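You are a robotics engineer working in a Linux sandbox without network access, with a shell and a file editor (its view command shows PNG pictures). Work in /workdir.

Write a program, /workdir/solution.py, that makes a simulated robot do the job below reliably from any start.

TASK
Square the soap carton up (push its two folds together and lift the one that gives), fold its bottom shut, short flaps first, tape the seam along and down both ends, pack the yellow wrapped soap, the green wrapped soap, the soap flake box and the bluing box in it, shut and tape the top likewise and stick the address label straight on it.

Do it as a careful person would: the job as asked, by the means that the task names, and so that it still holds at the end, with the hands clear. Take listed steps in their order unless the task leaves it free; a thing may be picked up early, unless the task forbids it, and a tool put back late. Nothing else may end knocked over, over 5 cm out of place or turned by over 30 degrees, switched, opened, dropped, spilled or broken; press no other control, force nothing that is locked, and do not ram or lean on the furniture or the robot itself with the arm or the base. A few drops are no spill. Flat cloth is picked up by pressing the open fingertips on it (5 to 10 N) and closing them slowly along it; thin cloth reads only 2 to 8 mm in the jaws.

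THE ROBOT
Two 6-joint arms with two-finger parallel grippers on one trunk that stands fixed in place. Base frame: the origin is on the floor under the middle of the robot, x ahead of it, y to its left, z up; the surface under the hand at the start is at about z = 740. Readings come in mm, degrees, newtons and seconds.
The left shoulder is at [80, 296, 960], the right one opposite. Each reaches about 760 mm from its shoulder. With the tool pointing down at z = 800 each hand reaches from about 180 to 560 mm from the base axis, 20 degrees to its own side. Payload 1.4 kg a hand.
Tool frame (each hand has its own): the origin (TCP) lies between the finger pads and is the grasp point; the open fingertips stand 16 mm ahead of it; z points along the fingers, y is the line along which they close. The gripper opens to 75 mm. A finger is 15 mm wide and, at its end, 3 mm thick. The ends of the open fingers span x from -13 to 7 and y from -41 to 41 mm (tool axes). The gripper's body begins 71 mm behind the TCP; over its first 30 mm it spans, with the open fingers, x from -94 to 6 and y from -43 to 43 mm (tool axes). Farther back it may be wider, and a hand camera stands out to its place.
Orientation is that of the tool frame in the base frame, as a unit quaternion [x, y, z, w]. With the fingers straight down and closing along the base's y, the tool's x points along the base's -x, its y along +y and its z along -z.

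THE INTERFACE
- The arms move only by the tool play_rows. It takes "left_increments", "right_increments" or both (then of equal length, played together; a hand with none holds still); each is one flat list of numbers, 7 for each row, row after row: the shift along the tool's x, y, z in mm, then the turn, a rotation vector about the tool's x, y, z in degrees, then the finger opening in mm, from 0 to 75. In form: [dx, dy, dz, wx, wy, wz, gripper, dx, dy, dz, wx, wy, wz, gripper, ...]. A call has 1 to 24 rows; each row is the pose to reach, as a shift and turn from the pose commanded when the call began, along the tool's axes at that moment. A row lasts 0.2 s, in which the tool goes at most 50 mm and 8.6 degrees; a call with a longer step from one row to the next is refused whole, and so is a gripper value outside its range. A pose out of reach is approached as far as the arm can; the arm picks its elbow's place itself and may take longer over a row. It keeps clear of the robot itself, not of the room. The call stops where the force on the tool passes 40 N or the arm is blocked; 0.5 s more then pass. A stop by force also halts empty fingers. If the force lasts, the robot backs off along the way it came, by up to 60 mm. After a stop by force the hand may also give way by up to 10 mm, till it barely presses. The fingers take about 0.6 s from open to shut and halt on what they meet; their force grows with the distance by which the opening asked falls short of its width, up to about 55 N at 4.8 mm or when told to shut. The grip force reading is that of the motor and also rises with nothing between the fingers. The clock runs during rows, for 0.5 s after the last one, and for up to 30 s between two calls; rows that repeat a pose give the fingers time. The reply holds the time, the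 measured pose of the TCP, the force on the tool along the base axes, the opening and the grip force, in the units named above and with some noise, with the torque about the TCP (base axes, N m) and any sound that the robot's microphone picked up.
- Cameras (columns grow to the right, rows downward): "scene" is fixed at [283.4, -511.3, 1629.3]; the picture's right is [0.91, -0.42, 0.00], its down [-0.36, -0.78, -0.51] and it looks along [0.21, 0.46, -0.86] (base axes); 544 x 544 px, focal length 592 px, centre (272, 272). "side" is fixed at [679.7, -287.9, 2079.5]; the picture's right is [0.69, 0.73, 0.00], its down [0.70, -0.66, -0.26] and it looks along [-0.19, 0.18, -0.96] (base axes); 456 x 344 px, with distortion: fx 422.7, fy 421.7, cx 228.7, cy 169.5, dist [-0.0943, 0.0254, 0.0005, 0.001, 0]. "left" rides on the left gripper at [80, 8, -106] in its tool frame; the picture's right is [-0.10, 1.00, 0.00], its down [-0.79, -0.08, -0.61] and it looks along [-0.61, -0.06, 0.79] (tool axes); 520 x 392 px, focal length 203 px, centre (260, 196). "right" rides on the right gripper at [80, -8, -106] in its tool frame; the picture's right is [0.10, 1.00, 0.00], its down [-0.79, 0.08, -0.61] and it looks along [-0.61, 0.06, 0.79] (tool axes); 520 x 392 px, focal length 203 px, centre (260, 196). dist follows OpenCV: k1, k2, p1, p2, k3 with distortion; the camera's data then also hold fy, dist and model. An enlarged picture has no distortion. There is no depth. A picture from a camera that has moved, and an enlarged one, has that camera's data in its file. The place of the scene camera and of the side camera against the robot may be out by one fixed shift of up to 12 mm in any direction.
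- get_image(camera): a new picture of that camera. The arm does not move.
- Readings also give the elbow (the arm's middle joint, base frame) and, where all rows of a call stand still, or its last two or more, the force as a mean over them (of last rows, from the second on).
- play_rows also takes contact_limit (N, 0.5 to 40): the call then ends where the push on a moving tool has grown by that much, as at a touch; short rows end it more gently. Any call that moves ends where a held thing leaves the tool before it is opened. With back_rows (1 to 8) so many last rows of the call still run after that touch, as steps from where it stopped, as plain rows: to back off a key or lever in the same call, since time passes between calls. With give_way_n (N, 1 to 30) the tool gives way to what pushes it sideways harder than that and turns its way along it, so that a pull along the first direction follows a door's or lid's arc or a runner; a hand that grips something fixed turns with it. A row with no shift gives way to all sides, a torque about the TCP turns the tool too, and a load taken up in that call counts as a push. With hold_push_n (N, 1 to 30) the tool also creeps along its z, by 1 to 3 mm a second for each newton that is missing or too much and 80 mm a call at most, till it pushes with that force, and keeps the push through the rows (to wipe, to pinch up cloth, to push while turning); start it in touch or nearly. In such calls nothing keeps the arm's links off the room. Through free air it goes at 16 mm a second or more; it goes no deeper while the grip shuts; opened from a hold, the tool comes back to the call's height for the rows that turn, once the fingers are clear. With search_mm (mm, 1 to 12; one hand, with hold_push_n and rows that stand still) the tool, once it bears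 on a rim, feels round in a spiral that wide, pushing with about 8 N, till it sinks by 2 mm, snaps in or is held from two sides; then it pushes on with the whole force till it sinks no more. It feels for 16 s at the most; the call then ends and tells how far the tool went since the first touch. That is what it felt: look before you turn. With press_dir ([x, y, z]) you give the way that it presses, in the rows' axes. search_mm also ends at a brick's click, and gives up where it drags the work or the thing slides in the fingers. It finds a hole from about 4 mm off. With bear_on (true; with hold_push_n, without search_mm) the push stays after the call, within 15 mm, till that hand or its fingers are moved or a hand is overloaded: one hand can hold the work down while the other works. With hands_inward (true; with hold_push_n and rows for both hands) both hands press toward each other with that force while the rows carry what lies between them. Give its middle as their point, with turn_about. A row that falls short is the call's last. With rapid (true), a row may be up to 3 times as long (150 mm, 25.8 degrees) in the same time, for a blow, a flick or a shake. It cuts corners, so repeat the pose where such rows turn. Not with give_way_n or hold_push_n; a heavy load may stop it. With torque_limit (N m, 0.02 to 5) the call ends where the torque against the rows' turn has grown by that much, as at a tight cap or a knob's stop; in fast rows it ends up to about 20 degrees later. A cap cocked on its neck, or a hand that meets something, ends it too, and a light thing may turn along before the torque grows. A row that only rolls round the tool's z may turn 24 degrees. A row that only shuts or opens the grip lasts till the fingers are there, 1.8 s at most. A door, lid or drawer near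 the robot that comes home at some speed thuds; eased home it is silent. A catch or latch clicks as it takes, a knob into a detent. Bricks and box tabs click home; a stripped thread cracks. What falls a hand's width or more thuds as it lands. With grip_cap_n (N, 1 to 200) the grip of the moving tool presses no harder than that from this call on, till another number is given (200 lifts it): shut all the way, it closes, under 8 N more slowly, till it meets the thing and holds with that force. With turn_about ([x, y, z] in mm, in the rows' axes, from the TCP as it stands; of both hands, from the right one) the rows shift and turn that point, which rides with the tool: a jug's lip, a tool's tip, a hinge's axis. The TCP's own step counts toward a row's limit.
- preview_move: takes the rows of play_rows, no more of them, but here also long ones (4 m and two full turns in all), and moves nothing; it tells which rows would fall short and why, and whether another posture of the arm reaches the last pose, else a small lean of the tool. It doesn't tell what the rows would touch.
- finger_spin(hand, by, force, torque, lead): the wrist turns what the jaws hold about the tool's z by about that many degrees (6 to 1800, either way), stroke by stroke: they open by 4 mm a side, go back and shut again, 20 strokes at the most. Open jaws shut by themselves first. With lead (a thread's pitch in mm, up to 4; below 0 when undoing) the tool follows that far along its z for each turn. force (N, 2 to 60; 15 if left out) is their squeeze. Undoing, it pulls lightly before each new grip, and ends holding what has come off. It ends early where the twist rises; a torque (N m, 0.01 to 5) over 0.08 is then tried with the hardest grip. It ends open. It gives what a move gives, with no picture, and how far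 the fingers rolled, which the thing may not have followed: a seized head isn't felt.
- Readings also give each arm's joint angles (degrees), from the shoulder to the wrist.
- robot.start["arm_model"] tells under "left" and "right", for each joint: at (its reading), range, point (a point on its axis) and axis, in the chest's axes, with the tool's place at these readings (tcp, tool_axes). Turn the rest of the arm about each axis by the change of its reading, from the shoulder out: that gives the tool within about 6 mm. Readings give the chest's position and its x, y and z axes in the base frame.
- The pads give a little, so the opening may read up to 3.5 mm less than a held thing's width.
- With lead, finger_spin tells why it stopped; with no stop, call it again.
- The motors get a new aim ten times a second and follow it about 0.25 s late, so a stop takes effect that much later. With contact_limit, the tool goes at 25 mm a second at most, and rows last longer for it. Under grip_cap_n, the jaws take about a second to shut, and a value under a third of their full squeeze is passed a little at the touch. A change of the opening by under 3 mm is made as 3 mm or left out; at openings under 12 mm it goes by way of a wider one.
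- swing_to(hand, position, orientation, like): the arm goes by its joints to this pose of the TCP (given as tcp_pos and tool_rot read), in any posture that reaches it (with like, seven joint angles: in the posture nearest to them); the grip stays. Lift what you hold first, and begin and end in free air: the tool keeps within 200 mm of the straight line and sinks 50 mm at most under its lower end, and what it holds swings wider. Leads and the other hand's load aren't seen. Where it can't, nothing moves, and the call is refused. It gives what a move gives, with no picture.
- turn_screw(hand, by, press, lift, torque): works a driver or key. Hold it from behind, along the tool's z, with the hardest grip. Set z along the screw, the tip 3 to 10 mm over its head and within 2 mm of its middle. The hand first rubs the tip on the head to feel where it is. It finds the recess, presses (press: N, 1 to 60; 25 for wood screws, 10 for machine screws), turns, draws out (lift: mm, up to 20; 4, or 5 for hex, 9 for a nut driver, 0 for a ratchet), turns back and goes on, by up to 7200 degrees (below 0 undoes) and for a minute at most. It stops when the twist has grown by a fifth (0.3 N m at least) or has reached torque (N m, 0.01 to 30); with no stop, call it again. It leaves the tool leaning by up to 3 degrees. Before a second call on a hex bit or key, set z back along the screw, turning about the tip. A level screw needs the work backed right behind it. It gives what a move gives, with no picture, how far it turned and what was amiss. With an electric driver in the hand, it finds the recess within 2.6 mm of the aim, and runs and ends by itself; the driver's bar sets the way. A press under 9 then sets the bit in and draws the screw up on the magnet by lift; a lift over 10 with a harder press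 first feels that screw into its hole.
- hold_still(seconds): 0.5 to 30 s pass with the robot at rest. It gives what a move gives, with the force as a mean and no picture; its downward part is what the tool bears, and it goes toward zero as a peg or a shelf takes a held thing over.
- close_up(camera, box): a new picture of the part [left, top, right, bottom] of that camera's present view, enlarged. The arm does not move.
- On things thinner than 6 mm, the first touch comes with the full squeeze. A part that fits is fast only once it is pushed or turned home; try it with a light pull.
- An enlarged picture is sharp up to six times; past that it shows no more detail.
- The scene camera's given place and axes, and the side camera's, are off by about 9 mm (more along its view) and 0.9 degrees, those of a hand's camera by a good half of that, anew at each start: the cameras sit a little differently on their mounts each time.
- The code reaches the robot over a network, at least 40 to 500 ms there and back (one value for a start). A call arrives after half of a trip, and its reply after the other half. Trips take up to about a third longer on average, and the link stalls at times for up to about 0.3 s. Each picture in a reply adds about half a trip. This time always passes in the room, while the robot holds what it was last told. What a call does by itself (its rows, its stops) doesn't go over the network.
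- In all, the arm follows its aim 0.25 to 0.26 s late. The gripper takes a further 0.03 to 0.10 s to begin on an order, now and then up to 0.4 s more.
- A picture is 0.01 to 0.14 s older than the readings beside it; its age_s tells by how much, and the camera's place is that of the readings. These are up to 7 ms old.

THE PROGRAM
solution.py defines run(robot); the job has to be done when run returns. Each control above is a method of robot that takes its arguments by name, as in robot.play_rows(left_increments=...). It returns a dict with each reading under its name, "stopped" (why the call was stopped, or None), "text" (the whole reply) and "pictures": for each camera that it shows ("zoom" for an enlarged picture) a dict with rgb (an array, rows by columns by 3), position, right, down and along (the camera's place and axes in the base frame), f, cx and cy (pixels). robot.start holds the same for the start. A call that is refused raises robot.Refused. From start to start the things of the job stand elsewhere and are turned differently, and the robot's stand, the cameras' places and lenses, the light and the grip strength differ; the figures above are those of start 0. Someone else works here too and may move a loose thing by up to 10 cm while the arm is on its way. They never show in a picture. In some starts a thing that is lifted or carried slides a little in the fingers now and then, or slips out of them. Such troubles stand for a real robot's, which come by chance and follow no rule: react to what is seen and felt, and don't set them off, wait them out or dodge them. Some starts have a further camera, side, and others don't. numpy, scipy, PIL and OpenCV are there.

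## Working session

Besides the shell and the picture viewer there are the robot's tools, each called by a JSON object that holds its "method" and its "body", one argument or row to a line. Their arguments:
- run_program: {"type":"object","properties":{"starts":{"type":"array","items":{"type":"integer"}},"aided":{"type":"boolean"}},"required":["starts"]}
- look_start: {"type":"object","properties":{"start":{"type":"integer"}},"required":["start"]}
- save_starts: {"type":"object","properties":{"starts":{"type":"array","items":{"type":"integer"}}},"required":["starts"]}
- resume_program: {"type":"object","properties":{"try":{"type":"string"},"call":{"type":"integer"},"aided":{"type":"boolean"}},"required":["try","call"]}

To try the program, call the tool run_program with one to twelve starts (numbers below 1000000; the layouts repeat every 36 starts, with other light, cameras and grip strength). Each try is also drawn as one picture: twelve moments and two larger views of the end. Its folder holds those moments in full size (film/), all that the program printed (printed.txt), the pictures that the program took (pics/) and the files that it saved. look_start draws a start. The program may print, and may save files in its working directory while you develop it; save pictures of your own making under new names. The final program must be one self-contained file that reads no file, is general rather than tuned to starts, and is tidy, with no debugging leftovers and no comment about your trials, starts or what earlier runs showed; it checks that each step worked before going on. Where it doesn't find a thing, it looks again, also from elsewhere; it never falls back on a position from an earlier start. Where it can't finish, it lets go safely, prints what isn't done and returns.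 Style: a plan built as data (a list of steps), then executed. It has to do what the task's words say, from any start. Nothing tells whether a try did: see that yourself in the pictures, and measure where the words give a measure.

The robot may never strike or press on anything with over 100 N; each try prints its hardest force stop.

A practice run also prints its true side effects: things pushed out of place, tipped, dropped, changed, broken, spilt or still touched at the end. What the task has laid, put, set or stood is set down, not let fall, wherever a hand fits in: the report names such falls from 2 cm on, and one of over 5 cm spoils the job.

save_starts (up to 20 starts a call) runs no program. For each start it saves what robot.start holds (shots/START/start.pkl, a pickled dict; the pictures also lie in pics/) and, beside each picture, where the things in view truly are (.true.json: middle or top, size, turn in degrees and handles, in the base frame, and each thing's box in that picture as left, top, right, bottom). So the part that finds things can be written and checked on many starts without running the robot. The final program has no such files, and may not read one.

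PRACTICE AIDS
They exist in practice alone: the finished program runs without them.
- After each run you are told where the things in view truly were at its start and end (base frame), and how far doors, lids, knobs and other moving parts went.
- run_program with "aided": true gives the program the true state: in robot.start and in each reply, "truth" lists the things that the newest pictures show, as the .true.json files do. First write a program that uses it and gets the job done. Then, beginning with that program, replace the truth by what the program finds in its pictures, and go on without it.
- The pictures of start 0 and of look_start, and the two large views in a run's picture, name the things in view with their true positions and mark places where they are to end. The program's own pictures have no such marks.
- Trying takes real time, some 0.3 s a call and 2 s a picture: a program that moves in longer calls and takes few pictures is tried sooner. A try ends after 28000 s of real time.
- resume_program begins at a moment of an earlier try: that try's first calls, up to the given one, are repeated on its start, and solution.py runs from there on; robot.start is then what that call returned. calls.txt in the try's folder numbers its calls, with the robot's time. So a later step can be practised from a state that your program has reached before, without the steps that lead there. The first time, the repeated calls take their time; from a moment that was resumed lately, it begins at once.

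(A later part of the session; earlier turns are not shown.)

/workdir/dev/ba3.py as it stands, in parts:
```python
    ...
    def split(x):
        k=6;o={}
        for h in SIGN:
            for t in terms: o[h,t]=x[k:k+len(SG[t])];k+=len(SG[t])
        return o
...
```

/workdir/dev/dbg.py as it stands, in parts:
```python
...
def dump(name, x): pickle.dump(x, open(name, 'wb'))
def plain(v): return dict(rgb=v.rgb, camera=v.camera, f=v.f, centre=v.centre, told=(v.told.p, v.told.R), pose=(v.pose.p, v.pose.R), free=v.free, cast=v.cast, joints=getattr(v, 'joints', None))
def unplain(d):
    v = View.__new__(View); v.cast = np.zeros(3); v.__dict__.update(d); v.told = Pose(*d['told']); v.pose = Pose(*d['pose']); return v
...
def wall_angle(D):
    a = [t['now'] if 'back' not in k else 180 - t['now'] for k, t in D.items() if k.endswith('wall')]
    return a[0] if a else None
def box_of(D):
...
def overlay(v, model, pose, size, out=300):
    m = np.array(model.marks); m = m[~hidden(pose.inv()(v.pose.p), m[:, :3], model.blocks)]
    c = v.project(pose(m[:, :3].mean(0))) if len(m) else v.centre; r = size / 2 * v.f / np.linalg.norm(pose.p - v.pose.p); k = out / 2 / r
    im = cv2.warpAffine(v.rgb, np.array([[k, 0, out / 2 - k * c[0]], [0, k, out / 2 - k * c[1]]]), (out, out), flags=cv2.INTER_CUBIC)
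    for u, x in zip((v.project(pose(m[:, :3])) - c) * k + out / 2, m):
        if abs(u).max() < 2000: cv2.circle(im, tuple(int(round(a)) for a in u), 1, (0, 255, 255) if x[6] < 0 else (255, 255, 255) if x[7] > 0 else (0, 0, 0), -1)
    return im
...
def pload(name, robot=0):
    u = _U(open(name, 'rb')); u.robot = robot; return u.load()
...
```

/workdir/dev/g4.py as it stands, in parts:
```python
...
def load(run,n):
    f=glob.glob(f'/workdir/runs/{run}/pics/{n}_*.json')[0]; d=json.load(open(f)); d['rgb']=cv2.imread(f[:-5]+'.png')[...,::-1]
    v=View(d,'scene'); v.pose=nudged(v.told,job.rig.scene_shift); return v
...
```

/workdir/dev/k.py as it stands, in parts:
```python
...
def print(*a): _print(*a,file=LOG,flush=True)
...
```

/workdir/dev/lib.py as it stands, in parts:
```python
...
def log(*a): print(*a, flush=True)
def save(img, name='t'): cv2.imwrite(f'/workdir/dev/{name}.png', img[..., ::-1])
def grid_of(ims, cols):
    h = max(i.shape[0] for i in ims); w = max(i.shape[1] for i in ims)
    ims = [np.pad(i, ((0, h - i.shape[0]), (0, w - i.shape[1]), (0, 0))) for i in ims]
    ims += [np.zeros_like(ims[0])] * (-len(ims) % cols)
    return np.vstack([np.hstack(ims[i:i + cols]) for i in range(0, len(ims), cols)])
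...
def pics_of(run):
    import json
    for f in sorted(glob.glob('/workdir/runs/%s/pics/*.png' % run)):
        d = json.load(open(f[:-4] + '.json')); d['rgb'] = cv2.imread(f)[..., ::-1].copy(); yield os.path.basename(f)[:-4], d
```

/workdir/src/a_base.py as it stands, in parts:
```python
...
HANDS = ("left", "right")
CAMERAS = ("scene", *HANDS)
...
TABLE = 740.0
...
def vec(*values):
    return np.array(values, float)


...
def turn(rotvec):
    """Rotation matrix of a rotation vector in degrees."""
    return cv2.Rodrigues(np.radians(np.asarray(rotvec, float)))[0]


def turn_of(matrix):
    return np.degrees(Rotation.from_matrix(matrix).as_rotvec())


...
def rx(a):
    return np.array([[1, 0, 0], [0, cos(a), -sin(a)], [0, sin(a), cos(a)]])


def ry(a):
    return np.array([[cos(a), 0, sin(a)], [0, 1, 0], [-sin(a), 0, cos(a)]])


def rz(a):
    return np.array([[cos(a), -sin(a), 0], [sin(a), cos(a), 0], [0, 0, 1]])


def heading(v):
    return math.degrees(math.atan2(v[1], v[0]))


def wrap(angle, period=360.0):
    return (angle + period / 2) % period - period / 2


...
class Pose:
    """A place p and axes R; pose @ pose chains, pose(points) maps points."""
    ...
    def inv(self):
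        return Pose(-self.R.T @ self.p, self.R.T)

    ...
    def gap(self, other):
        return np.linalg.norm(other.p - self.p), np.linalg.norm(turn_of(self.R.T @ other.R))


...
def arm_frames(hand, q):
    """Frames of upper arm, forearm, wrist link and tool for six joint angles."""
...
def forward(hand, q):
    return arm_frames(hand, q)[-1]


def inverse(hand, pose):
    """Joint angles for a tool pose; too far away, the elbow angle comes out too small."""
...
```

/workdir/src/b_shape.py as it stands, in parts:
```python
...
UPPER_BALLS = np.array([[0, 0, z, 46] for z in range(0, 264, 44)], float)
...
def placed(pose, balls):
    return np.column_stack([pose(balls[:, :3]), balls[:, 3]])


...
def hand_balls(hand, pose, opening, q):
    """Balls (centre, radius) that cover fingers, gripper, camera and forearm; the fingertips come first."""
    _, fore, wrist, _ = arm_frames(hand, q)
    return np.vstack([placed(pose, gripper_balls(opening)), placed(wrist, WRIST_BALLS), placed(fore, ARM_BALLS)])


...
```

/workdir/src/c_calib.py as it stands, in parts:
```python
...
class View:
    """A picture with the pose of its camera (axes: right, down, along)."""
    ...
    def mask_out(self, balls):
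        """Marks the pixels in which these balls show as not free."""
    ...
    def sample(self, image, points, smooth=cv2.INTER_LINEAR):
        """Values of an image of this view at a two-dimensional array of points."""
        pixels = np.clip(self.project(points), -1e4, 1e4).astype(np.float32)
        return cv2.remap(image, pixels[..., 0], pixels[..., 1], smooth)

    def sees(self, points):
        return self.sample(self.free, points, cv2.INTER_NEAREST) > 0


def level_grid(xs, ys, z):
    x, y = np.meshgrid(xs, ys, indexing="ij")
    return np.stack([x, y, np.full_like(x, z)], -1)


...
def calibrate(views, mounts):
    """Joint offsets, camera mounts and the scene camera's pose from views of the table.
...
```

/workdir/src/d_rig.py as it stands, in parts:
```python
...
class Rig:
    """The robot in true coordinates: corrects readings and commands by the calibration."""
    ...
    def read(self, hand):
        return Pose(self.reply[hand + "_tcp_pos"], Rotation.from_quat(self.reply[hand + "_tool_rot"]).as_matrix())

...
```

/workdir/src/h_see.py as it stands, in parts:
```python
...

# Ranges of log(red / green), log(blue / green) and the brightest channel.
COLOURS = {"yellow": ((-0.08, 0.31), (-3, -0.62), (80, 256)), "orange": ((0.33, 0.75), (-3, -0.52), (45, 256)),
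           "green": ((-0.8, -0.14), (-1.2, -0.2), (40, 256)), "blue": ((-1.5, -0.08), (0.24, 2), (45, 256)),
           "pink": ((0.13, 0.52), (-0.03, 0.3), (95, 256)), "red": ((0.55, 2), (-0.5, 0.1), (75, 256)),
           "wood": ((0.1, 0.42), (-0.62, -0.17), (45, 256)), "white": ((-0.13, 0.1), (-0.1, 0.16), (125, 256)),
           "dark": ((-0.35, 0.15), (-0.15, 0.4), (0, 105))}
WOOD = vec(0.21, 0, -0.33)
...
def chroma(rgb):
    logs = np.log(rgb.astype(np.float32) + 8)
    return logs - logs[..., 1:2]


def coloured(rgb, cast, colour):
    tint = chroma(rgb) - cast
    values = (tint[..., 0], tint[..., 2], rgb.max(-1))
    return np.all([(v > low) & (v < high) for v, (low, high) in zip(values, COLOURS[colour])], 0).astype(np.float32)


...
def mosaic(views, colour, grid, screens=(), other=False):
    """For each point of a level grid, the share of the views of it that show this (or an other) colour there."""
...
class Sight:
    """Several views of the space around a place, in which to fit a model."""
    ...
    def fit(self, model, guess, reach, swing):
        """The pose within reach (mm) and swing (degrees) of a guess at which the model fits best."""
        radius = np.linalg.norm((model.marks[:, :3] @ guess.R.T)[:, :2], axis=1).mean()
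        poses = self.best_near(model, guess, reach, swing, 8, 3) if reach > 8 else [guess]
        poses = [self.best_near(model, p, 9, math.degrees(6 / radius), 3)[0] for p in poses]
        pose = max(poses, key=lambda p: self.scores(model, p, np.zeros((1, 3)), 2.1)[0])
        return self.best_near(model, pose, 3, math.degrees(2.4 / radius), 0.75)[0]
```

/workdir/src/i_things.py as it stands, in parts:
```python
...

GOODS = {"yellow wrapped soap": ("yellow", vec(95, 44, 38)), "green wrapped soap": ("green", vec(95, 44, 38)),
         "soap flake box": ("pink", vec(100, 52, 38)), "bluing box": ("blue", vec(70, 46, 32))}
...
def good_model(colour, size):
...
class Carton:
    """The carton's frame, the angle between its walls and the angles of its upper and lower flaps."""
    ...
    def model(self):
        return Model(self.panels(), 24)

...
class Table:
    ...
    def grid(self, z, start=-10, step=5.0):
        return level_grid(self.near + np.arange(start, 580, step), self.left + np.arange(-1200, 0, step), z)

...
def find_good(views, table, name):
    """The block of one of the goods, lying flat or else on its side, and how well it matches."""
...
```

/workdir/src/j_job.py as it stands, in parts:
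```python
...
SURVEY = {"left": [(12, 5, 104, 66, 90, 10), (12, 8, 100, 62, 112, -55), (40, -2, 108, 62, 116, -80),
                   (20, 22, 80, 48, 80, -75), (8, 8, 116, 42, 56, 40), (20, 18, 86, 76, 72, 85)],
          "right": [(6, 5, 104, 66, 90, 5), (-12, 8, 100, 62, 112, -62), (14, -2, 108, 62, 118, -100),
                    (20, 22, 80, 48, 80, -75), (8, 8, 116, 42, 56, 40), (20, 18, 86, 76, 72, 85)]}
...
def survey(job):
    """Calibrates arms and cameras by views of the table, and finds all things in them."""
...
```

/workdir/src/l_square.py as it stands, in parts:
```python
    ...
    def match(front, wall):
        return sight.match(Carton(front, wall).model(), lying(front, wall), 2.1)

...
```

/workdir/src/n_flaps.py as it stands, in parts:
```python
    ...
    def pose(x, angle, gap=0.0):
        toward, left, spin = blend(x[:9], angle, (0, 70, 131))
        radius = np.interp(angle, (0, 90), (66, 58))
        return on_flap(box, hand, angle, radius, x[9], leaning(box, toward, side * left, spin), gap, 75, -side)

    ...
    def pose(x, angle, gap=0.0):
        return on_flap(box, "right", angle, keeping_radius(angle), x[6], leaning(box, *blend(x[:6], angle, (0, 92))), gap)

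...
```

```bash
cd /workdir && export OMP_NUM_THREADS=1 OPENBLAS_NUM_THREADS=1 && sed -n 120,238p src/c_calib.py; ls shots | tr '\n' ' '; ls shots/3 shots/3/pics; cat dev/cache.py
```

```text
    for i, a in enumerate(found):
        for j, b in enumerate(found[:i]):
            if a and b:
                for m, n in match_features(views[i], a, views[j], b):
                    parent[root((i, m))] = root((j, n))
    groups = {}
    for key in list(parent):
        groups.setdefault(root(key), []).append(key)
    groups = [g for g in groups.values() if len({i for i, _ in g}) == len(g)]
    sightings = [(i, n, *found[i][0][m]) for n, g in enumerate(groups) for i, m in g]
    points = np.array([np.mean([found[i][1][m] for i, m in g], 0) for g in groups])
    table = np.array(sightings)
    return table[:, 0].astype(int), table[:, 1].astype(int), table[:, 2:], points


def table_points(points, spread):
    """Which of the well-measured points lie in the lowest plane that holds many of them."""
    sure = (spread < 4) & (np.abs(points[:, 2] - TABLE) < 30)
    x, y, z = (points - vec(420, -100, TABLE)).T
    best, most = sure & False, 0
    for slope_x in np.arange(-0.03, 0.031, 0.005):
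        for slope_y in np.arange(-0.02, 0.021, 0.004):
            height = z - slope_x * x - slope_y * y
            above = height[sure] - np.arange(-16, 16)[:, None]
            score = np.exp(-(above / 2) ** 2).sum(1) - ((above < -4) & (above > -16)).sum(1)
            if score.max() > most:
                best, most = sure & (np.abs(height - score.argmax() + 16) < 3), score.max()
    return best


def bundle_adjust(views, tracks, pose_of, prior, count):
    """Fits parameters and points to the sightings. pose_of(i) gives the indices of the
    parameters of view i and its pose as a function of them; prior(x) gives further residuals."""
    seen_in, seen, pixels, points = tracks
    x, points = np.zeros(count), points.copy()
    focal = np.array([v.f for v in views])[seen_in, None]
    centre = np.array([v.centre - 0.5 for v in views])[seen_in]
    on_table = np.zeros(len(points), bool)
    for scale in (20, 20, 8, 8, 4, 2, 2, 1, 1, 0.8, 0.8, 0.7, 0.7, 0.7):
        poses, slopes = [], np.zeros((len(views), 6, count))
        for i in range(len(views)):
            indices, pose_at = pose_of(i)
            poses.append(pose_at(x[indices]))
            for k, nudge in zip(indices, 0.01 * np.eye(len(indices))):
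                moved = pose_at(x[indices] + nudge)
                spin = moved.R @ poses[i].R.T
                slopes[i, :, k] = 100 * np.r_[moved.p - poses[i].p, spin[2, 1], spin[0, 2], spin[1, 0]]
        axes = np.array([p.R for p in poses])[seen_in]
        offset = points[seen] - np.array([p.p for p in poses])[seen_in]
        local = np.einsum("nji,nj->ni", axes, offset)
        depth = np.maximum(local[:, 2:], 20)
        miss = centre + focal * local[:, :2] / depth - pixels
        weight = 1 / (1 + (miss ** 2).sum(1, keepdims=True) / scale ** 2) ** 0.75 / max(0.6, scale / 2)
        lens = np.concatenate([np.tile(np.eye(2), (len(miss), 1, 1)), -(local[:, :2] / depth)[..., None]], 2)
        by_point = (weight * focal / depth)[..., None] * lens @ axes.transpose(0, 2, 1)
        by_x = np.concatenate([-by_point, np.cross(by_point, offset[:, None])], 2) @ slopes[seen_in]
        both = np.concatenate([by_point, by_x, (weight * miss)[..., None]], 2)
        sums = np.zeros((len(points), 3, 4 + count))
        np.add.at(sums, seen, by_point.transpose(0, 2, 1) @ both)
        hold = 1 / np.where(on_table, 3.0, 30.0 if scale > 3 else 200.0) ** 2
        sums[:, :, :3] += 1e-6 * np.eye(3)
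        sums[:, 2, 2] += hold
        sums[:, 2, -1] += hold * (points[:, 2] - TABLE - 18 * ~on_table)
        solved = np.linalg.solve(sums[:, :, :3], sums[:, :, 3:])
        rows = both[:, :, 3:].reshape(-1, count + 1)
        normal = rows.T @ rows - sums[:, :, 3:].reshape(-1, count + 1).T @ solved.reshape(-1, count + 1)
        extra = prior(x)
        extra = np.column_stack([100 * (prior(x + d) - extra) for d in 0.01 * np.eye(count)] + [extra])
        normal += extra.T @ extra
        step = -np.linalg.solve(normal[:count, :count], normal[:count, -1])
        x += step
        points -= solved[:, :, :-1] @ step + solved[:, :, -1]
        spread = np.sqrt(np.linalg.inv(sums[:, :, :3])[:, 2, 2])
        if scale == 0.8:
            on_table = table_points(points, spread)
    return x, points, spread, np.linalg.norm(miss, axis=1)


def nudged(pose, change):
    return Pose(pose.p + change[:3], turn(change[3:6]) @ pose.R)


def calibrate(views, mounts):
    """Joint offsets, camera mounts and the scene camera's pose from views of the table.
    Hand views carry their joint readings as .joints; mounts are the cameras' nominal poses."""
    tips = {h: find_fingertips([v for v in views if v.camera == h]) for h in HANDS}
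    lens = {v.camera: v for v in views}
    first = {"left": 0, "right": 12, "scene": 24}
    count = 30 + 6 * len(views)
    spread = np.r_[[1, 1, 1, 3, 3, 3, 3.5, 3.5, 3.5, 0.35, 0.35, 0.35] * 2, [9] * 3, [0.7] * 3,
                   [0.1, 0.04, 0.04, 0.08, 0.15, 0.15] * len(views)]

    def pose_of(i):
        view = views[i]
        start = first[view.camera]
        if view.camera == "scene":
            return np.arange(start, start + 6), lambda x: nudged(view.told, x)
        joints = view.joints + sag(view.joints)
        return (np.r_[start:start + 12, 30 + 6 * i:36 + 6 * i],
                lambda x: forward(view.camera, joints + x[:6] + x[12:]) @ nudged(mounts[view.camera], x[6:12]))

    def tip_misses(hand, x):
        local = nudged(mounts[hand], x[first[hand] + 6:first[hand] + 12]).inv()(FINGERTIPS)
        return (lens[hand].centre - 0.5 + lens[hand].f * local[:, :2] / local[:, 2:] - tips[hand]).ravel()

    def prior(x):
        return np.concatenate([x / spread] + [tip_misses(h, x) / 0.5 for h in HANDS])

    tracks = feature_tracks(views)
    x, points, depth_spread, miss = bundle_adjust(views, tracks, pose_of, prior, count)
    for i, view in enumerate(views):
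        indices, pose_at = pose_of(i)
        view.pose = pose_at(x[indices])
    good = {c: sum(int(np.sum((tracks[0] == i) & (miss < 1))) for i, v in enumerate(views) if v.camera == c)
            for c in first}
    return dict(offsets={h: x[first[h]:first[h] + 6] for h in HANDS},
                mounts={h: nudged(mounts[h], x[first[h] + 6:first[h] + 12]) for h in HANDS},
                scene=x[24:30], good=good, points=points[depth_spread < 3], x=x,
                tips=[tip_misses(h, x) for h in HANDS], miss=np.median(miss))
0 1 10 11 12 13 14 15 16 17 18 19 2 20 21 22 23 24 25 26 27 28 29 3 30 31 32 33 34 35 4 5 6 7 8 9 shots/3:
pics
start.pkl

shots/3/pics:
000_left.json
000_left.png
000_left.true.json
000_right.json
000_right.png
000_right.true.json
000_scene.json
000_scene.png
000_scene.true.json
000_side.json
000_side.png
000_side.true.json
# builds dev/jobs/<layout>.pkl from the newest survey of each start
import sys
exec(open('/workdir/dev/lib.py').read())
os.makedirs('dev/jobs',exist_ok=True)
for f in sorted(glob.glob('runs/*/survey.pkl')):
    s=int(f.split('_start')[1].split('/')[0]); out='dev/jobs/%d.pkl'%(s%36)
    if os.path.exists(out) or int(f[5:8])<57: continue
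    V=[unplain(v) for v in pickle.load(open(f,'rb'))['views']]
    W=level_grid(np.arange(330,640,10.),np.arange(-450,250,10.),TABLE)
    for cam in CAMERAS:
        c=np.median(np.vstack([chroma(v.sample(v.rgb,W))[v.sees(W)] for v in V if v.camera==cam]),0)-WOOD
        for v in V:
            if v.camera==cam: v.cast=c
    job=Job.__new__(Job); job.holding={}
    table=job.table=Table(V); job.goods={n:find_good(V,table,n)[0] for n in GOODS}; job.feeder=find_label(V,table)[0]; job.gun=job.gun_home=find_gun(V,table)[0]
    job.carton=Carton(find_flat(V,table)[0],2.0); job.clutter=table.clutter(V,[b for bs in job.things().values() for b in bs])
    pdump(out,job.__dict__); print(s,table.near,table.left,job.carton.front().p,job.gun.p,heading(job.gun.R[:,0]),flush=True)
```

```bash
cd /workdir && export OMP_NUM_THREADS=1 OPENBLAS_NUM_THREADS=1 && cat > dev/c1.py <<'E'
exec(open('/workdir/dev/lib.py').read())
import json
np.set_printoptions(precision=2)
W=level_grid(np.arange(330,640,10.),np.arange(-450,250,10.),TABLE)
crops=[]
for s in range(36):
  row=[]
  for cam in ('scene','left'):
    d=json.load(open(f'shots/{s}/pics/000_{cam}.json')); d['rgb']=cv2.imread(f'shots/{s}/pics/000_{cam}.png')[...,::-1].copy(); v=View(d,cam)
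    T=json.load(open(f'shots/{s}/pics/000_{cam}.true.json')); T=T.get('things',T) if isinstance(T,dict) else T
    wood=np.median(v.sample(v.rgb,W)[v.sees(W)],0); cast=np.median(chroma(v.sample(v.rgb,W))[v.sees(W)],0)-WOOD
    best=None
    for t in T:
        if t['name']=='wrapped soap':
            k=[k for k in t if 'box' in k][0]; l,tp,r,b=[int(a) for a in t[k]]; P=v.rgb[max(tp,0):b,max(l,0):r].reshape(-1,3)
            if len(P)<50: continue
            C=chroma(P)-cast; m=(C[:,0]>-0.1)&(C[:,0]<0.16)&(C[:,2]<-0.3)&(P.max(1)>1.0*wood.max())
            m2=coloured(P,cast,'yellow')>0
            sc=m.mean()+m2.mean()
            if best is None or sc>best[0]: best=(sc,m2.mean(),np.median(C[m],0) if m.any() else 0,np.median(P[m],0) if m.any() else 0,v.rgb[max(tp-5,0):b+5,max(l-5,0):r+5])
    if best: row.append('%s wood %s cast %s y %.2f %s %s'%(cam[0],wood.astype(int),cast[[0,2]],best[1],np.array(best[2]).ravel()[[0,-1]],np.array(best[3]).astype(int))); crops.append(cv2.resize(best[4],(96,96)))
  print(s,' | '.join(row))
save(grid_of(crops,12))
E
python3 dev/c1.py
```

```text
0 s wood [134 104  71] cast [0.02 0.  ] y 0.64 [ 0.15 -0.63] [190 159  85] | l wood [165 136  99] cast [-0.02  0.06] y 0.15 [ 0.11 -0.58] [255 232 133]
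1 s wood [131 106  75] cast [-0.02  0.02] y 0.43 [ 0.13 -0.43] [227 199 125] | l wood [135 110  80] cast [-0.02  0.04] y 0.13 [ 0.14 -0.53] [249 221 132]
2 s wood [175 139  94] cast [ 0.01 -0.01] y 0.14 [ 0.11 -0.62] [254 224 115] | l wood [180 149 106] cast [-0.02  0.05] y 0.13 [ 0.07 -0.49] [252 239 138]
3 s wood [134 107  76] cast [-0.01  0.04] y 0.28 [ 0.13 -0.43] [194 169 114] | l wood [119  96  69] cast [-0.01  0.05] y 0.25 [ 0.13 -0.43] [182 161 104]Traceback (most recent call last):
  File "/workdir/dev/c1.py", line 15, in <module>
    k=[k for k in t if 'box' in k][0]; l,tp,r,b=[int(a) for a in t[k]]; P=v.rgb[max(tp,0):b,max(l,0):r].reshape(-1,3)
      ~~~~~~~~~~~~~~~~~~~~~~~~~~~~^^^
IndexError: list index out of range
```

View /workdir/dev/t.png

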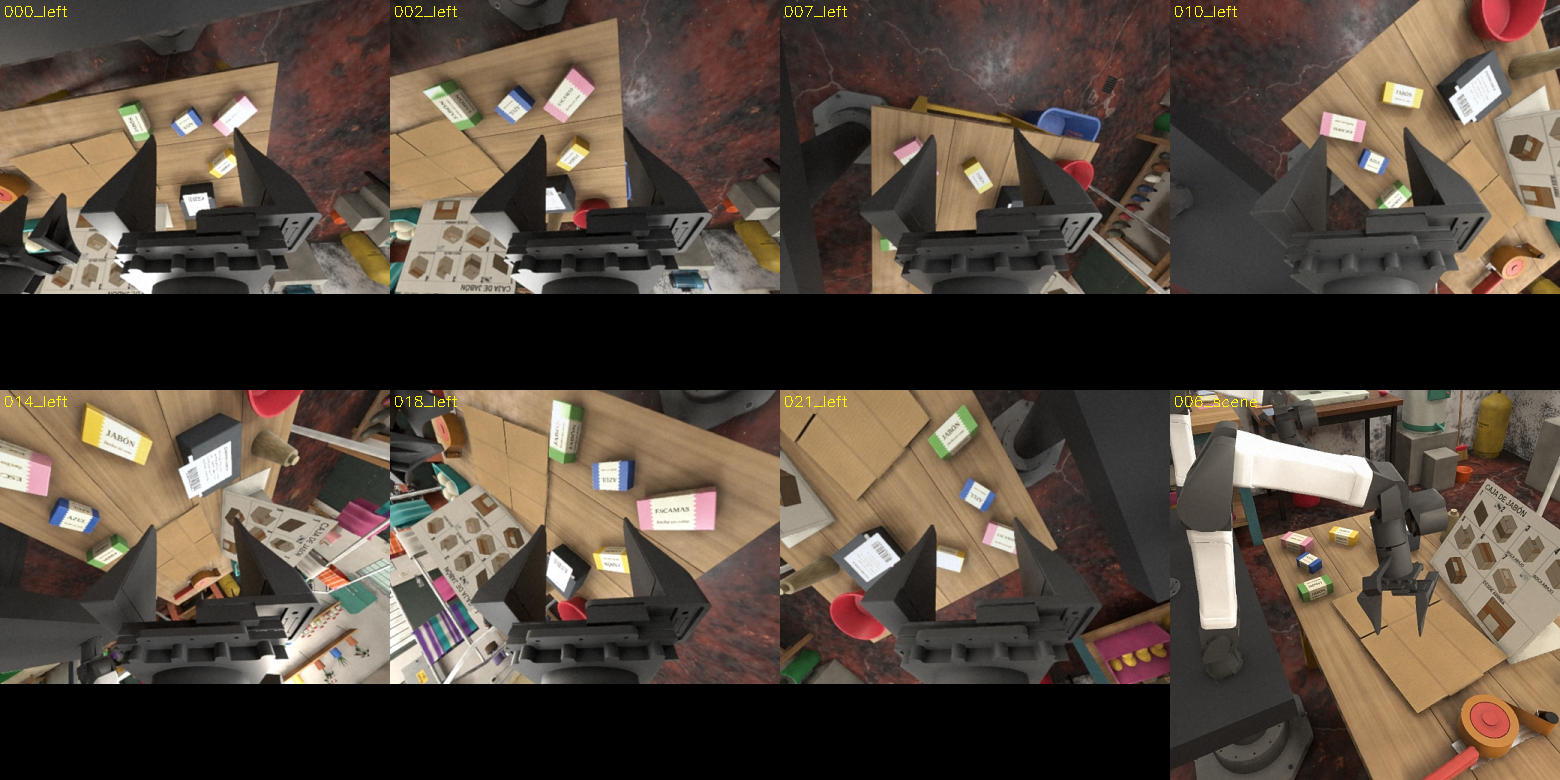

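```bash
cd /workdir && export OMP_NUM_THREADS=1 OPENBLAS_NUM_THREADS=1 && cat >> dev/lib.py <<'E'
def survey_views(run, count=13):
    """calibrated views of a run's survey, from its pictures alone"""
    R = type('R', (), {})(); R.start = pickle.load(open('/workdir/shots/0/start.pkl', 'rb')); rig = Rig(R); V = []; last = {}
    for name, d in list(pics_of(run)):
        cam = name.split('_')[1]
        if name.startswith('000') or len(V) >= count: continue
        v = View(d, cam)
        if cam in HANDS: v.joints = inverse(cam, v.told @ rig.nominal_mounts[cam].inv())
        V.append(v)
    k = -1
    for v in V:
        if v.camera == 'left': k += 1
        kk = k + 1 if v.camera == 'scene' else k
        v.mask_out(np.vstack([np.vstack([hand_balls(h, forward(h, SURVEY[h][kk]), 75, vec(*SURVEY[h][kk])), placed(arm_frames(h, vec(*SURVEY[h][kk]))[0], UPPER_BALLS)]) for h in HANDS]))
    c = calibrate(V, rig.nominal_mounts); W = level_grid(np.arange(330, 640, 10.), np.arange(-450, 250, 10.), TABLE)
    for cam in CAMERAS:
        cast = np.median(np.vstack([chroma(v.sample(v.rgb, W))[v.sees(W)] for v in V if v.camera == cam]), 0) - WOOD
        for v in V:
            if v.camera == cam: v.cast = cast
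    return V, c
E
cat > dev/c2.py <<'E'
exec(open('/workdir/dev/lib.py').read())
np.set_printoptions(precision=2)
V,c=survey_views('059_start2'); print(c['good'])
dump('runs/059_start2/survey.pkl',dict(views=[plain(v) for v in V],start=[],truth=[]))
E
python3 dev/c2.py; python3 dev/cache.py; ls dev/jobs
```

```text
{'left': 1246, 'right': 1183, 'scene': 175}
0 207.5 452.5 [409.5 -65.  740. ] [ 572.1 -508.8  769. ] 10.22007688775079
1 237.5 347.5 [ 438.6 -157.8  740. ] [ 572.8 -631.6  769. ] 5.483234782487639
2 232.5 307.5 [ 480.8 -214.6  740. ] [ 586.7 -654.   769. ] 4.239246987113492
3 227.5 297.5 [ 403.1 -226.6  740. ] [ 598.2 -588.6  769. ] 25.93307704083064
0.pkl
1.pkl
15.pkl
19.pkl
2.pkl
23.pkl
29.pkl
3.pkl
30.pkl
31.pkl
32.pkl
4.pkl
```

```bash
cd /workdir && export OMP_NUM_THREADS=1 OPENBLAS_NUM_THREADS=1 && cat > dev/c3.py <<'E'
exec(open('/workdir/dev/lib.py').read())
np.set_printoptions(precision=2)
import matplotlib; matplotlib.use('Agg')
E
python3 dev/c3.py 2>&1 | tail -1; cat > dev/c3.py <<'E'
exec(open('/workdir/dev/lib.py').read())
np.set_printoptions(precision=2)
W=level_grid(np.arange(330,640,10.),np.arange(-450,250,10.),TABLE)
S=500; img=np.full((S,2*S,3),255,np.uint8)
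def put(C,rgb):
    for c,p in zip(C,rgb):
        cv2.circle(img,(int(S*0.9+c[0]*450),int(S*0.35-c[2]*220)),1,tuple(int(a*0.85) for a in p),-1)
for f in sorted(glob.glob('runs/05[79]*/survey.pkl')):
    s=int(f.split('_start')[1].split('/')[0]); J=pload('dev/jobs/%d.pkl'%(s%36)); V=[unplain(v) for v in pickle.load(open(f,'rb'))['views']]
    for cam in CAMERAS:
        c=np.median(np.vstack([chroma(v.sample(v.rgb,W))[v.sees(W)] for v in V if v.camera==cam]),0)-WOOD
        for v in V:
            if v.camera==cam: v.cast=c
    out=[]
    for n,g in J['goods'].items():
        x,y,z=g.size/2; P=g.pose(np.array([[(a,b,z) for a in (6-x,x-6) for b in (-0.5*y,0,0.5*y)]]))
        C=[];R=[]
        for v in V:
            m=v.sees(P)[0]&(v.f/np.linalg.norm(g.pose.p-v.pose.p)>0.55); rgb=v.sample(v.rgb,P)[0][m]; C.append(chroma(rgb)-v.cast); R.append(rgb)
        C=np.vstack(C);R=np.vstack(R); put(C,R)
        out.append('%s %s %s %.2f m%.2f'%(n[:4],np.median(C,0)[[0,2]],np.median(R.max(1)),coloured(R,0*WOOD+ (chroma(R)-C),GOODS[n][0]).mean(),Sight(V,g.pose.p,80).match(good_model(GOODS[n][0],g.size),g.pose)))
    for v in V[::2]:
        m=v.sees(W); rgb=v.sample(v.rgb,W)[m][::25]; put(chroma(rgb)-v.cast,rgb)
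    print(s,' | '.join(out))
for n,(a,b,_) in COLOURS.items():
    cv2.rectangle(img,(int(S*0.9+a[0]*450),int(S*0.35-b[0]*220)),(int(S*0.9+a[1]*450),int(S*0.35-b[1]*220)),(0,0,0),1)
save(img)
E
python3 dev/c3.py
```

```text
ModuleNotFoundError: No module named 'matplotlib'
15 yell [ 0.2 -1. ] 223.5 0.68 m0.65 | gree [-0.3  -0.56] 174.0 0.60 m0.66 | soap [0.36 0.06] 226.0 0.72 m0.62 | blui [-0.33  0.44] 177.0 0.71 m0.82
19 yell [ 0.18 -0.96] 239.0 0.75 m0.84 | gree [-0.26 -0.5 ] 247.5 1.00 m0.67 | soap [0.24 0.01] 244.5 1.00 m0.68 | blui [-0.27  0.38] 198.5 1.00 m0.89
23 yell [ 0.13 -0.56] 236.5 0.44 m0.83 | gree [-0.29 -0.57] 209.0 1.00 m0.85 | soap [nan nan] nan nan m0.73 | blui [nan nan] nan nan m0.81
29 yell [ 0.15 -0.58] 241.5 0.50 m0.81 | gree [-0.3  -0.54] 173.0 1.00 m0.88 | soap [0.4  0.05] 208.0 1.00 m0.84 | blui [-0.43  0.49] 171.5 1.00 m0.78
30 yell [ 0.19 -0.91] 220.0 0.71 m0.81 | gree [-0.3  -0.58] 175.5 1.00 m0.76 | soap [ 0.26 -0.  ] 242.5 0.83 m0.79 | blui [-0.36  0.44] 188.5 1.00 m0.69
31 yell [ 0.19 -0.89] 200.5 1.00 m0.80 | gree [-0.32 -0.57] 167.0 1.00 m0.87 | soap [nan nan] nan nan m0.62 | blui [-0.34  0.47] 167.5 1.00 m0.66
32 yell [ 0.2  -1.01] 224.5 0.88 m0.86 | gree [-0.3  -0.54] 172.5 1.00 m0.74 | soap [nan nan] nan nan m0.69 | blui [-0.31  0.4 ] 174.0 1.00 m0.69
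4 yell [ 0.16 -0.92] 219.0 1.00 m0.72 | gree [-0.28 -0.52] 162.5 1.00 m0.82 | soap [nan nan] nan nan m0.70 | blui [nan nan] nan nan m0.64
0 yell [ 0.13 -0.56] 249.0 0.47 m0.79 | gree [-0.33 -0.56] 169.5 1.00 m0.90 | soap [0.34 0.05] 229.0 1.00 m0.81 | blui [-0.31  0.43] 175.5 0.75 m0.73
1 yell [ 0.2  -0.99] 224.0 0.80 m0.76 | gree [nan nan] nan nan m0.63 | soap [0.38 0.06] 211.0 1.00 m0.83 | blui [nan nan] nan nan m0.78
2 yell [nan nan] nan nan m0.22 | gree [-0.23 -0.39] 186.0 0.75 m0.85 | soap [0.32 0.07] 239.0 1.00 m0.81 | blui [-0.23  0.36] 187.5 1.00 m0.90
3 yell [ 0.21 -1.07] 205.5 0.83 m0.91 | gree [-0.31 -0.58] 152.0 1.00 m0.82 | soap [nan nan] nan nan m0.77 | blui [-0.32  0.42] 162.0 1.00 m0.85
numpy/_core/fromnumeric.py:3860: RuntimeWarning: Mean of empty slice.
  return _methods._mean(a, axis=axis, dtype=dtype,
numpy/_core/_methods.py:136: RuntimeWarning: invalid value encountered in divide
  ret = um.true_divide(
numpy/_core/_methods.py:144: RuntimeWarning: invalid value encountered in scalar divide
  ret = ret.dtype.type(ret / rcount)
/workdir/dev/c3.py:21: RuntimeWarning: Mean of empty slice.
  out.append('%s %s %s %.2f m%.2f'%(n[:4],np.median(C,0)[[0,2]],np.median(R.max(1)),coloured(R,0*WOOD+ (chroma(R)-C),GOODS[n][0]).mean(),Sight(V,g.pose.p,80).match(good_model(GOODS[n][0],g.size),g.pose)))
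numpy/_core/_methods.py:144: RuntimeWarning: invalid value encountered in divide
  ret = ret.dtype.type(ret / rcount)
```

View /workdir/dev/t.png

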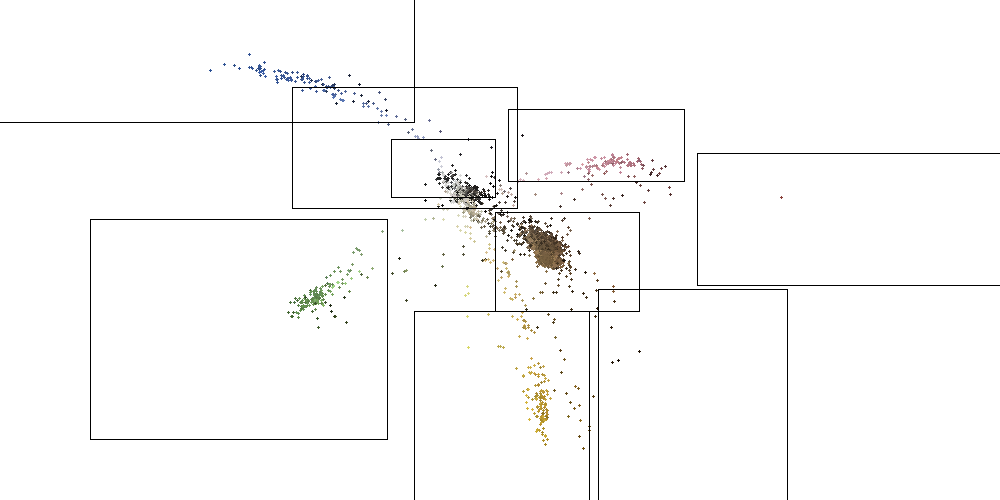

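```bash
cd /workdir && export OMP_NUM_THREADS=1 OPENBLAS_NUM_THREADS=1 && python3 - <<'E'
import re
p='src/h_see.py'; s=open(p).read()
s=s.replace('''# Ranges of log(red / green), log(blue / green) and the brightest channel.
COLOURS = {"yellow": ((-0.08, 0.31), (-3, -0.62), (80, 256))''','''# Ranges of log(red / green), log(blue / green) and the brightest channel; yellow may be paler where it is less red.
COLOURS = {"yellow": ((-0.08, 0.31), (-3, -0.25), (80, 256))''')
s=s.replace("values = (tint[..., 0], tint[..., 2], rgb.max(-1))",'values = (tint[..., 0], tint[..., 2] + 1.5 * (colour == "yellow") * tint[..., 0], rgb.max(-1))')
open(p,'w').write(s)
E
cat > dev/c4.py <<'E'
exec(open('/workdir/dev/lib.py').read())
np.set_printoptions(precision=0)
W=level_grid(np.arange(330,640,10.),np.arange(-450,250,10.),TABLE)
ims=[]
for f in sorted(glob.glob('runs/05[79]*/survey.pkl')):
    s=int(f.split('_start')[1].split('/')[0]); J=pload('dev/jobs/%d.pkl'%(s%36)); V=[unplain(v) for v in pickle.load(open(f,'rb'))['views']]
    for cam in CAMERAS:
        c=np.median(np.vstack([chroma(v.sample(v.rgb,W))[v.sees(W)] for v in V if v.camera==cam]),0)-WOOD
        for v in V:
            if v.camera==cam: v.cast=c
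    n='yellow wrapped soap'; g,m=find_good(V,J['table'],n); print(s,g.pose.p,J['goods'][n].pose.p,'%.2f'%m,flush=True)
    M=mosaic(V,'yellow',J['table'].grid(TABLE+38)); ims.append(np.repeat((M*255).astype(np.uint8)[::-1,::-1,None],3,2))
save(grid_of(ims,4))
E
python3 dev/c4.py
```

```text
15 [277.  -3. 759.] [277.  -3. 759.] 0.70
19 [370. -90. 759.] [370. -90. 759.] 0.86
23 [369. -47. 759.] [369. -47. 759.] 0.87
29 [410. -30. 759.] [410. -30. 759.] 0.82
30 [273. -84. 759.] [274. -84. 759.] 0.85
31 [ 311. -118.  759.] [ 311. -118.  759.] 0.79
32 [360. -18. 759.] [360. -18. 759.] 0.71
4 [402. 120. 759.] [402. 120. 759.] 0.85
0 [352. 320. 759.] [352. 320. 759.] 0.82
1 [370. 194. 759.] [370. 194. 759.] 0.76
2 [498. 162. 759.] [ 563. -924.  762.] 0.78
3 [325. -18. 759.] [325. -18. 759.] 0.86
```

View /workdir/dev/t.png

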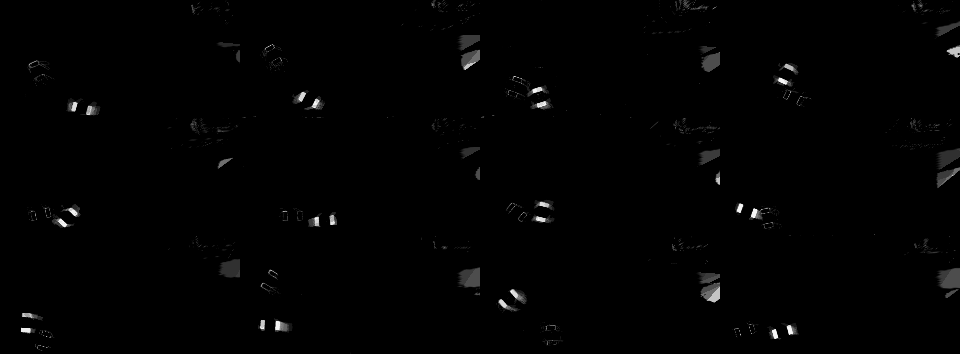

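```bash
cd /workdir && cat dev/sq.py; sed -n 1,80p dev/e13.py | cut -c1-220; rm dev/jobs/2.pkl; (export OMP_NUM_THREADS=1 OPENBLAS_NUM_THREADS=1; python3 dev/cache.py)
```

```text
def square(rig,C,shift=60):
    PF=vec(0,7.7,3); NF=vec(0,cos(20),sin(20)); spin={'left':0,'right':0}
    def at(h,v,z,lean,point):
        R=C.R@rx(lean)@DOWN; R=R@turn(spin[h]*NF*vec(1,SIDE[h],1))
        return Pose(C((0,v,z))-R@point,R)
    L=lambda v,z,lean,F=(0,0,0): pushing('left',at('left',v,z,lean,TIP),C.R@vec(*F))
    R=lambda v,z,lean,F=(0,0,0): pushing('right',at('right',v,z,lean,PF),C.R@vec(*F),PF)
    ll,rl,h=-32,0,36
    rig.follow({'left':rig.joint_path('left',L(135,120,ll))+[L(135,8,ll)],'right':rig.joint_path('right',R(-308,120,rl))+[R(-308,20,rl)]},{'left':0,'right':0})
    rig.follow({'left':[L(128,2,ll),L(122,0,ll,(0,-6,-8)),L(122,0,ll,(0,-7,-12)),L(122,0,ll,(0,-7,-12))],'right':[R(-297,13,rl,(0,0,-2)),R(-290,13,rl,(0,4,-1)),R(-290,13,rl,(0,7,0)),R(-288,h,rl,(0,8,2))]},step=8)
    F=22
    rig.follow({'left':[L(122,0,ll,(0,-F*.9,-12))],'right':[R(-286,h,rl,(0,F,0))]},step=10,spin=3,rest=1)
    def corner(b,th,push,along=0):
        spin['right']=np.interp(th,(20,70),(0,S))
        return R(b-170*cos(th)-3*sin(th),7.5+170*sin(th),np.interp(th,(35,65,90,135),(0,-25,-28,-36)),(0,push*cos(th)+along*sin(th),-push*sin(th)+along*cos(th)))
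    def sc(s):
        nonlocal S; S=s
        return min(15,min(rig.room('right',corner(-114-shift,t,0)) for t in (70,90,110,135)))-abs(s)/20
    S=0; S=best_of(range(-60,61,10),sc)
    lp,rp=[],[]
    for th in range(15,91,5):
        f=np.interp(th,(10,25,45,90),(20,13,6,3)); d=np.interp(th,(55,90),(0,shift))
        lp.append(L(124-d+np.interp(th,(45,55),(0,5)),np.interp(th,(45,55),(0,11)),ll,(0,-f*cos(th)-1.5,np.interp(th,(40,50),(-6,0))))); rp.append(corner(-114-d,th,f,1.3))
    rig.follow({'left':lp,'right':rp+[corner(-114-shift,90,6,1.3)]},step=14,spin=4); st(rig,'90')
    rig.go('left',L(140-shift,15,ll),L(180,120,ll),L(300,160,-10))
    rig.go('right',*[corner(-114-shift,t,5,1.3) for t in np.linspace(95,137,8)],step=14); st(rig,'top')
    rig.reply=rig.robot.hold_still(seconds=7)
    rig.go('right',*[corner(-114-shift,t,3,0) for t in np.linspace(137,88,8)],corner(-114-shift,88,0).shifted((0,-15,25)),step=20)
    rig.go('right',Pose(C((0,-260-shift,200)),DOWN))
def pinch_pose(K,h,u,w,al,phi,gap=0,F=0,up=0):
    """closed tips on a short wall; phi: 0 = fingers lean from above, 90 = from the robot's side"""
    v=K.R[:,1]; n=SIDE[h]*v; fwd=np.cross(v,UP); t=fwd*sin(phi)-UP*cos(phi)
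    R=tool_axes(n*cos(al)+t*sin(al),np.cross(v,t))
    P=Pose(K((u,0,w))-n*(123.5+gap+1.5)-R@TIP,R)
    return pushing(h,P,F*n+up*UP)
def run(robot):
    rig=dev_rig(robot)
    C,a,D=true_carton(rig,('scene','right'))
    def at(v,z,lean,point): 
        R=C.R@rx(lean)@DOWN
        return Pose(C((0,v,z))-R@point,R)
    PF=vec(0,7.7,3)
    L=lambda v,z,lean,F=(0,0,0): pushing('left',at(v,z,lean,TIP),C.R@vec(*F))
    R=lambda v,z,lean,F=(0,0,0): pushing('right',at(v,z,lean,PF),C.R@vec(*F),PF)
    ll,rl,h=-32,0,36
    rig.follow({'left':rig.joint_path('left',L(135,120,ll))+[L(135,8,ll)],'right':rig.joint_path('right',R(-308,120,rl))+[R(-308,20,rl)]},{'left':0,'right':0})
    rig.follow({'left':[L(128,2,ll),L(122,0,ll,(0,-6,-8))],'right':[R(-297,13,rl,(0,0,-2)),R(-290,13,rl,(0,4,-1))]},step=8)
    rig.follow({'left':[L(122,0,ll,(0,-7,-12))],'right':[R(-290,13,rl,(0,7,0)),R(-288,h,rl,(0,8,2))]},step=8)
    F=22
    rig.follow({'left':[L(122,0,ll,(0,-F*.9,-12))],'right':[R(-286,h,rl,(0,F,0))]},step=8,spin=3,rest=1); st(rig,'squeezed'); true_carton(rig)
    def corner(b,th,push,along=0):
        return R(b-170*cos(th)-3*sin(th),7.5+170*sin(th),np.clip(35-th,-45,0),(0,push*cos(th)+along*sin(th),-push*sin(th)+along*cos(th)))
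    lp,rp=[],[]
    for th in range(15,91,5):
        f=np.interp(th,(10,25,45,90),(20,13,7,5))
        lp.append(L(124,0,ll,(0,-f*cos(th)-1,-6))); rp.append(corner(-114,th,f,1.3))
    rig.follow({'left':lp[:6],'right':rp[:6]},step=14,spin=3); st(rig,'40'); true_carton(rig)
    rig.follow({'left':lp[6:],'right':rp[6:]},step=14,spin=4); st(rig,'90'); C2,a,D=true_carton(rig)
    rig.follow({'left':[L(127,12,ll)],'right':[corner(-114,90,2,1.3)]},step=5)
    rig.follow({'left':[L(-23,12,ll,(0,-2.5,0))],'right':[corner(-264,90,2,1.3)]},step=15); st(rig,'shifted'); C2,a,D=true_carton(rig)
    rig.go('right',corner(-264,90,6,1.3),step=5)
    rig.go('left',L(-10,10,ll),L(130,120,ll),L(300,160,0)); st(rig,'left away'); true_carton(rig)
    for top in (125,140,155,166):
        rig.go('right',*[corner(-264,t,4,1.3) for t in np.linspace(95,top,8)],step=14,rest=2); st(rig,f'top{top}'); true_carton(rig)
        rig.go('right',*[corner(-264,t,3,0) for t in np.linspace(top,95,8)],step=20,rest=0); true_carton(rig,tag='95')
        rig.go('right',*[corner(-264,t,-1,0) for t in np.linspace(95,45,8)],step=20,rest=2); _,a,_=true_carton(rig,tag='back')
        rig.reply=robot.hold_still(seconds=3); C2,a,_=true_carton(rig,tag='later')
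        if a<65:
            rig.go('left',L(130,120,ll),L(0,12,ll),L(-20,12,ll))
        rig.go('right',*[corner(-264,t,5,1.3) for t in np.linspace(min(a,85),90,6)],step=14)
        if a<65: rig.go('left',L(-10,10,ll),L(130,120,ll),L(300,160,0))
2 232.5 307.5 [ 480.8 -214.6  740. ] [ 586.7 -654.   769. ] 4.239246987113492
```

View /workdir/runs/059_start3/film.png

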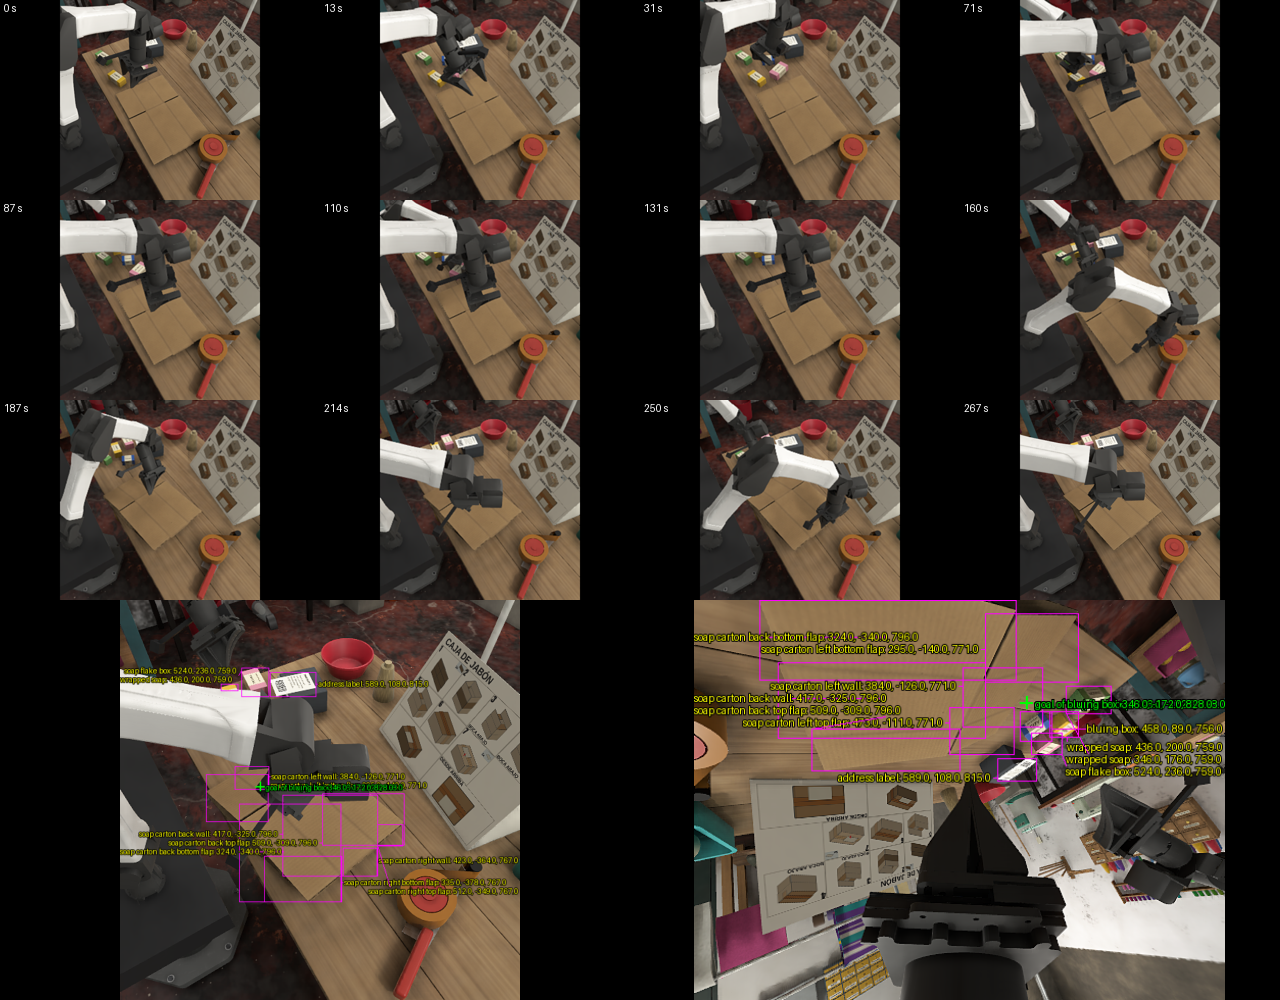

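```bash
cd /workdir && export OMP_NUM_THREADS=1 OPENBLAS_NUM_THREADS=1 && cat > dev/c5.py <<'E'
exec(open('/workdir/dev/lib.py').read())
import sys
ims=[]
for f in sorted(sum([glob.glob(a) for a in sys.argv[1:]],[])):
    d=pload(f); K=box_of(d['truth']); a=wall_angle(d['truth'])
    if K is None: continue
    seen=d['seen']; V=[unplain(v) for v in d['views']]
    # true pose in my convention
    Rs=[K.R@turn(r)@m for r in ((0,0,0),) for m in (ry(-90),ry(90),ry(-90)@rz(180),ry(90)@rz(180),ry(90)@rx(180),ry(-90)@rx(180))]
    R=min(Rs,key=lambda R:np.linalg.norm(turn_of(R.T@seen.pose.R))); T=Pose(K.p,R)
    if T.gap(seen.pose)[1]>20 or T.gap(seen.pose)[0]>30: continue
    M=Carton(T,a,seen.upper,seen.lower).model(); out=[]
    for v in V:
        S=Sight([v],T.p,260,d['obstacles'])
        if not S.clues: continue
        P=S.fit(M,T,8,2); out.append('%s %s %.1f m%.2f/%.2f'%(v.camera[0],(P.p-T.p)[:2],wrap(heading(P.R[:,1])-heading(T.R[:,1])),S.match(M,P),S.match(M,T)))
        ims.append(overlay(v,M,T,480,400))
    print(f[5:],'wall',a,seen.wall,' | '.join(out))
save(grid_of(ims[:12],4))
E
python3 dev/c5.py 'runs/059_start0/v0*carton.pkl' 'runs/059_start3/v01*carton.pkl'
```

```text
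059_start0/v0101_carton.pkl wall 2.0 2.0 s [-0.8 -3. ] 0.2 m0.33/0.14 | l [-2.2 -3. ] 0.0 m0.13/0.07 | r [ 3.8 -3. ] -0.2 m0.21/0.16
059_start0/v0111_carton.pkl wall 2.0 2.0 s [-0.8 -2.2] 0.0 m0.42/0.18 | l [ 0.8 -3.8] 0.2 m0.13/0.09 | r [ 0. -3.] -0.2 m0.19/0.15
059_start0/v0118_carton.pkl wall 2.0 2.0 s [-0.8 -1.5] 0.0 m0.23/0.21 | l [ 3.8 -3.8] 0.7 m0.18/0.08 | r [ 0.  -3.8] -0.2 m0.21/0.05
059_start0/v0158_carton.pkl wall 85.7 88.0 s [-0.8 -1.5] -0.5 m0.31/0.26 | l [-3.8 -4.5] -0.3 m0.22/0.06 | r [3.  2.2] -0.8 m0.28/0.10
059_start0/v0168_carton.pkl wall 85.7 88.0 s [-0.8 -2.2] -0.3 m0.35/0.26 | l [-4.5 -2.2] 0.0 m0.13/0.08 | r [ 0.8 -0.8] 0.0 m0.15/0.12
059_start3/v0141_carton.pkl wall 2.0 2.0 s [-1.5 -3.8] -0.2 m0.36/0.18 | l [ 12.  -10.5] -1.0 m0.07/-0.03 | r [-6.  -2.2] -0.5 m0.20/0.11
059_start3/v0151_carton.pkl wall 2.0 2.0 s [-0.8 -3.8] -0.2 m0.41/0.18 | l [12.  -5.2] -1.5 m0.07/-0.02 | r [-6.  -2.2] 0.0 m0.19/0.13
059_start3/v0160_carton.pkl wall 2.0 2.0 s [-1.5 -3. ] -0.2 m0.33/0.21 | l [ 7.5 -6.8] 0.0 m0.07/-0.03 | r [-7.5 -5.2] -1.5 m0.17/-0.02
```

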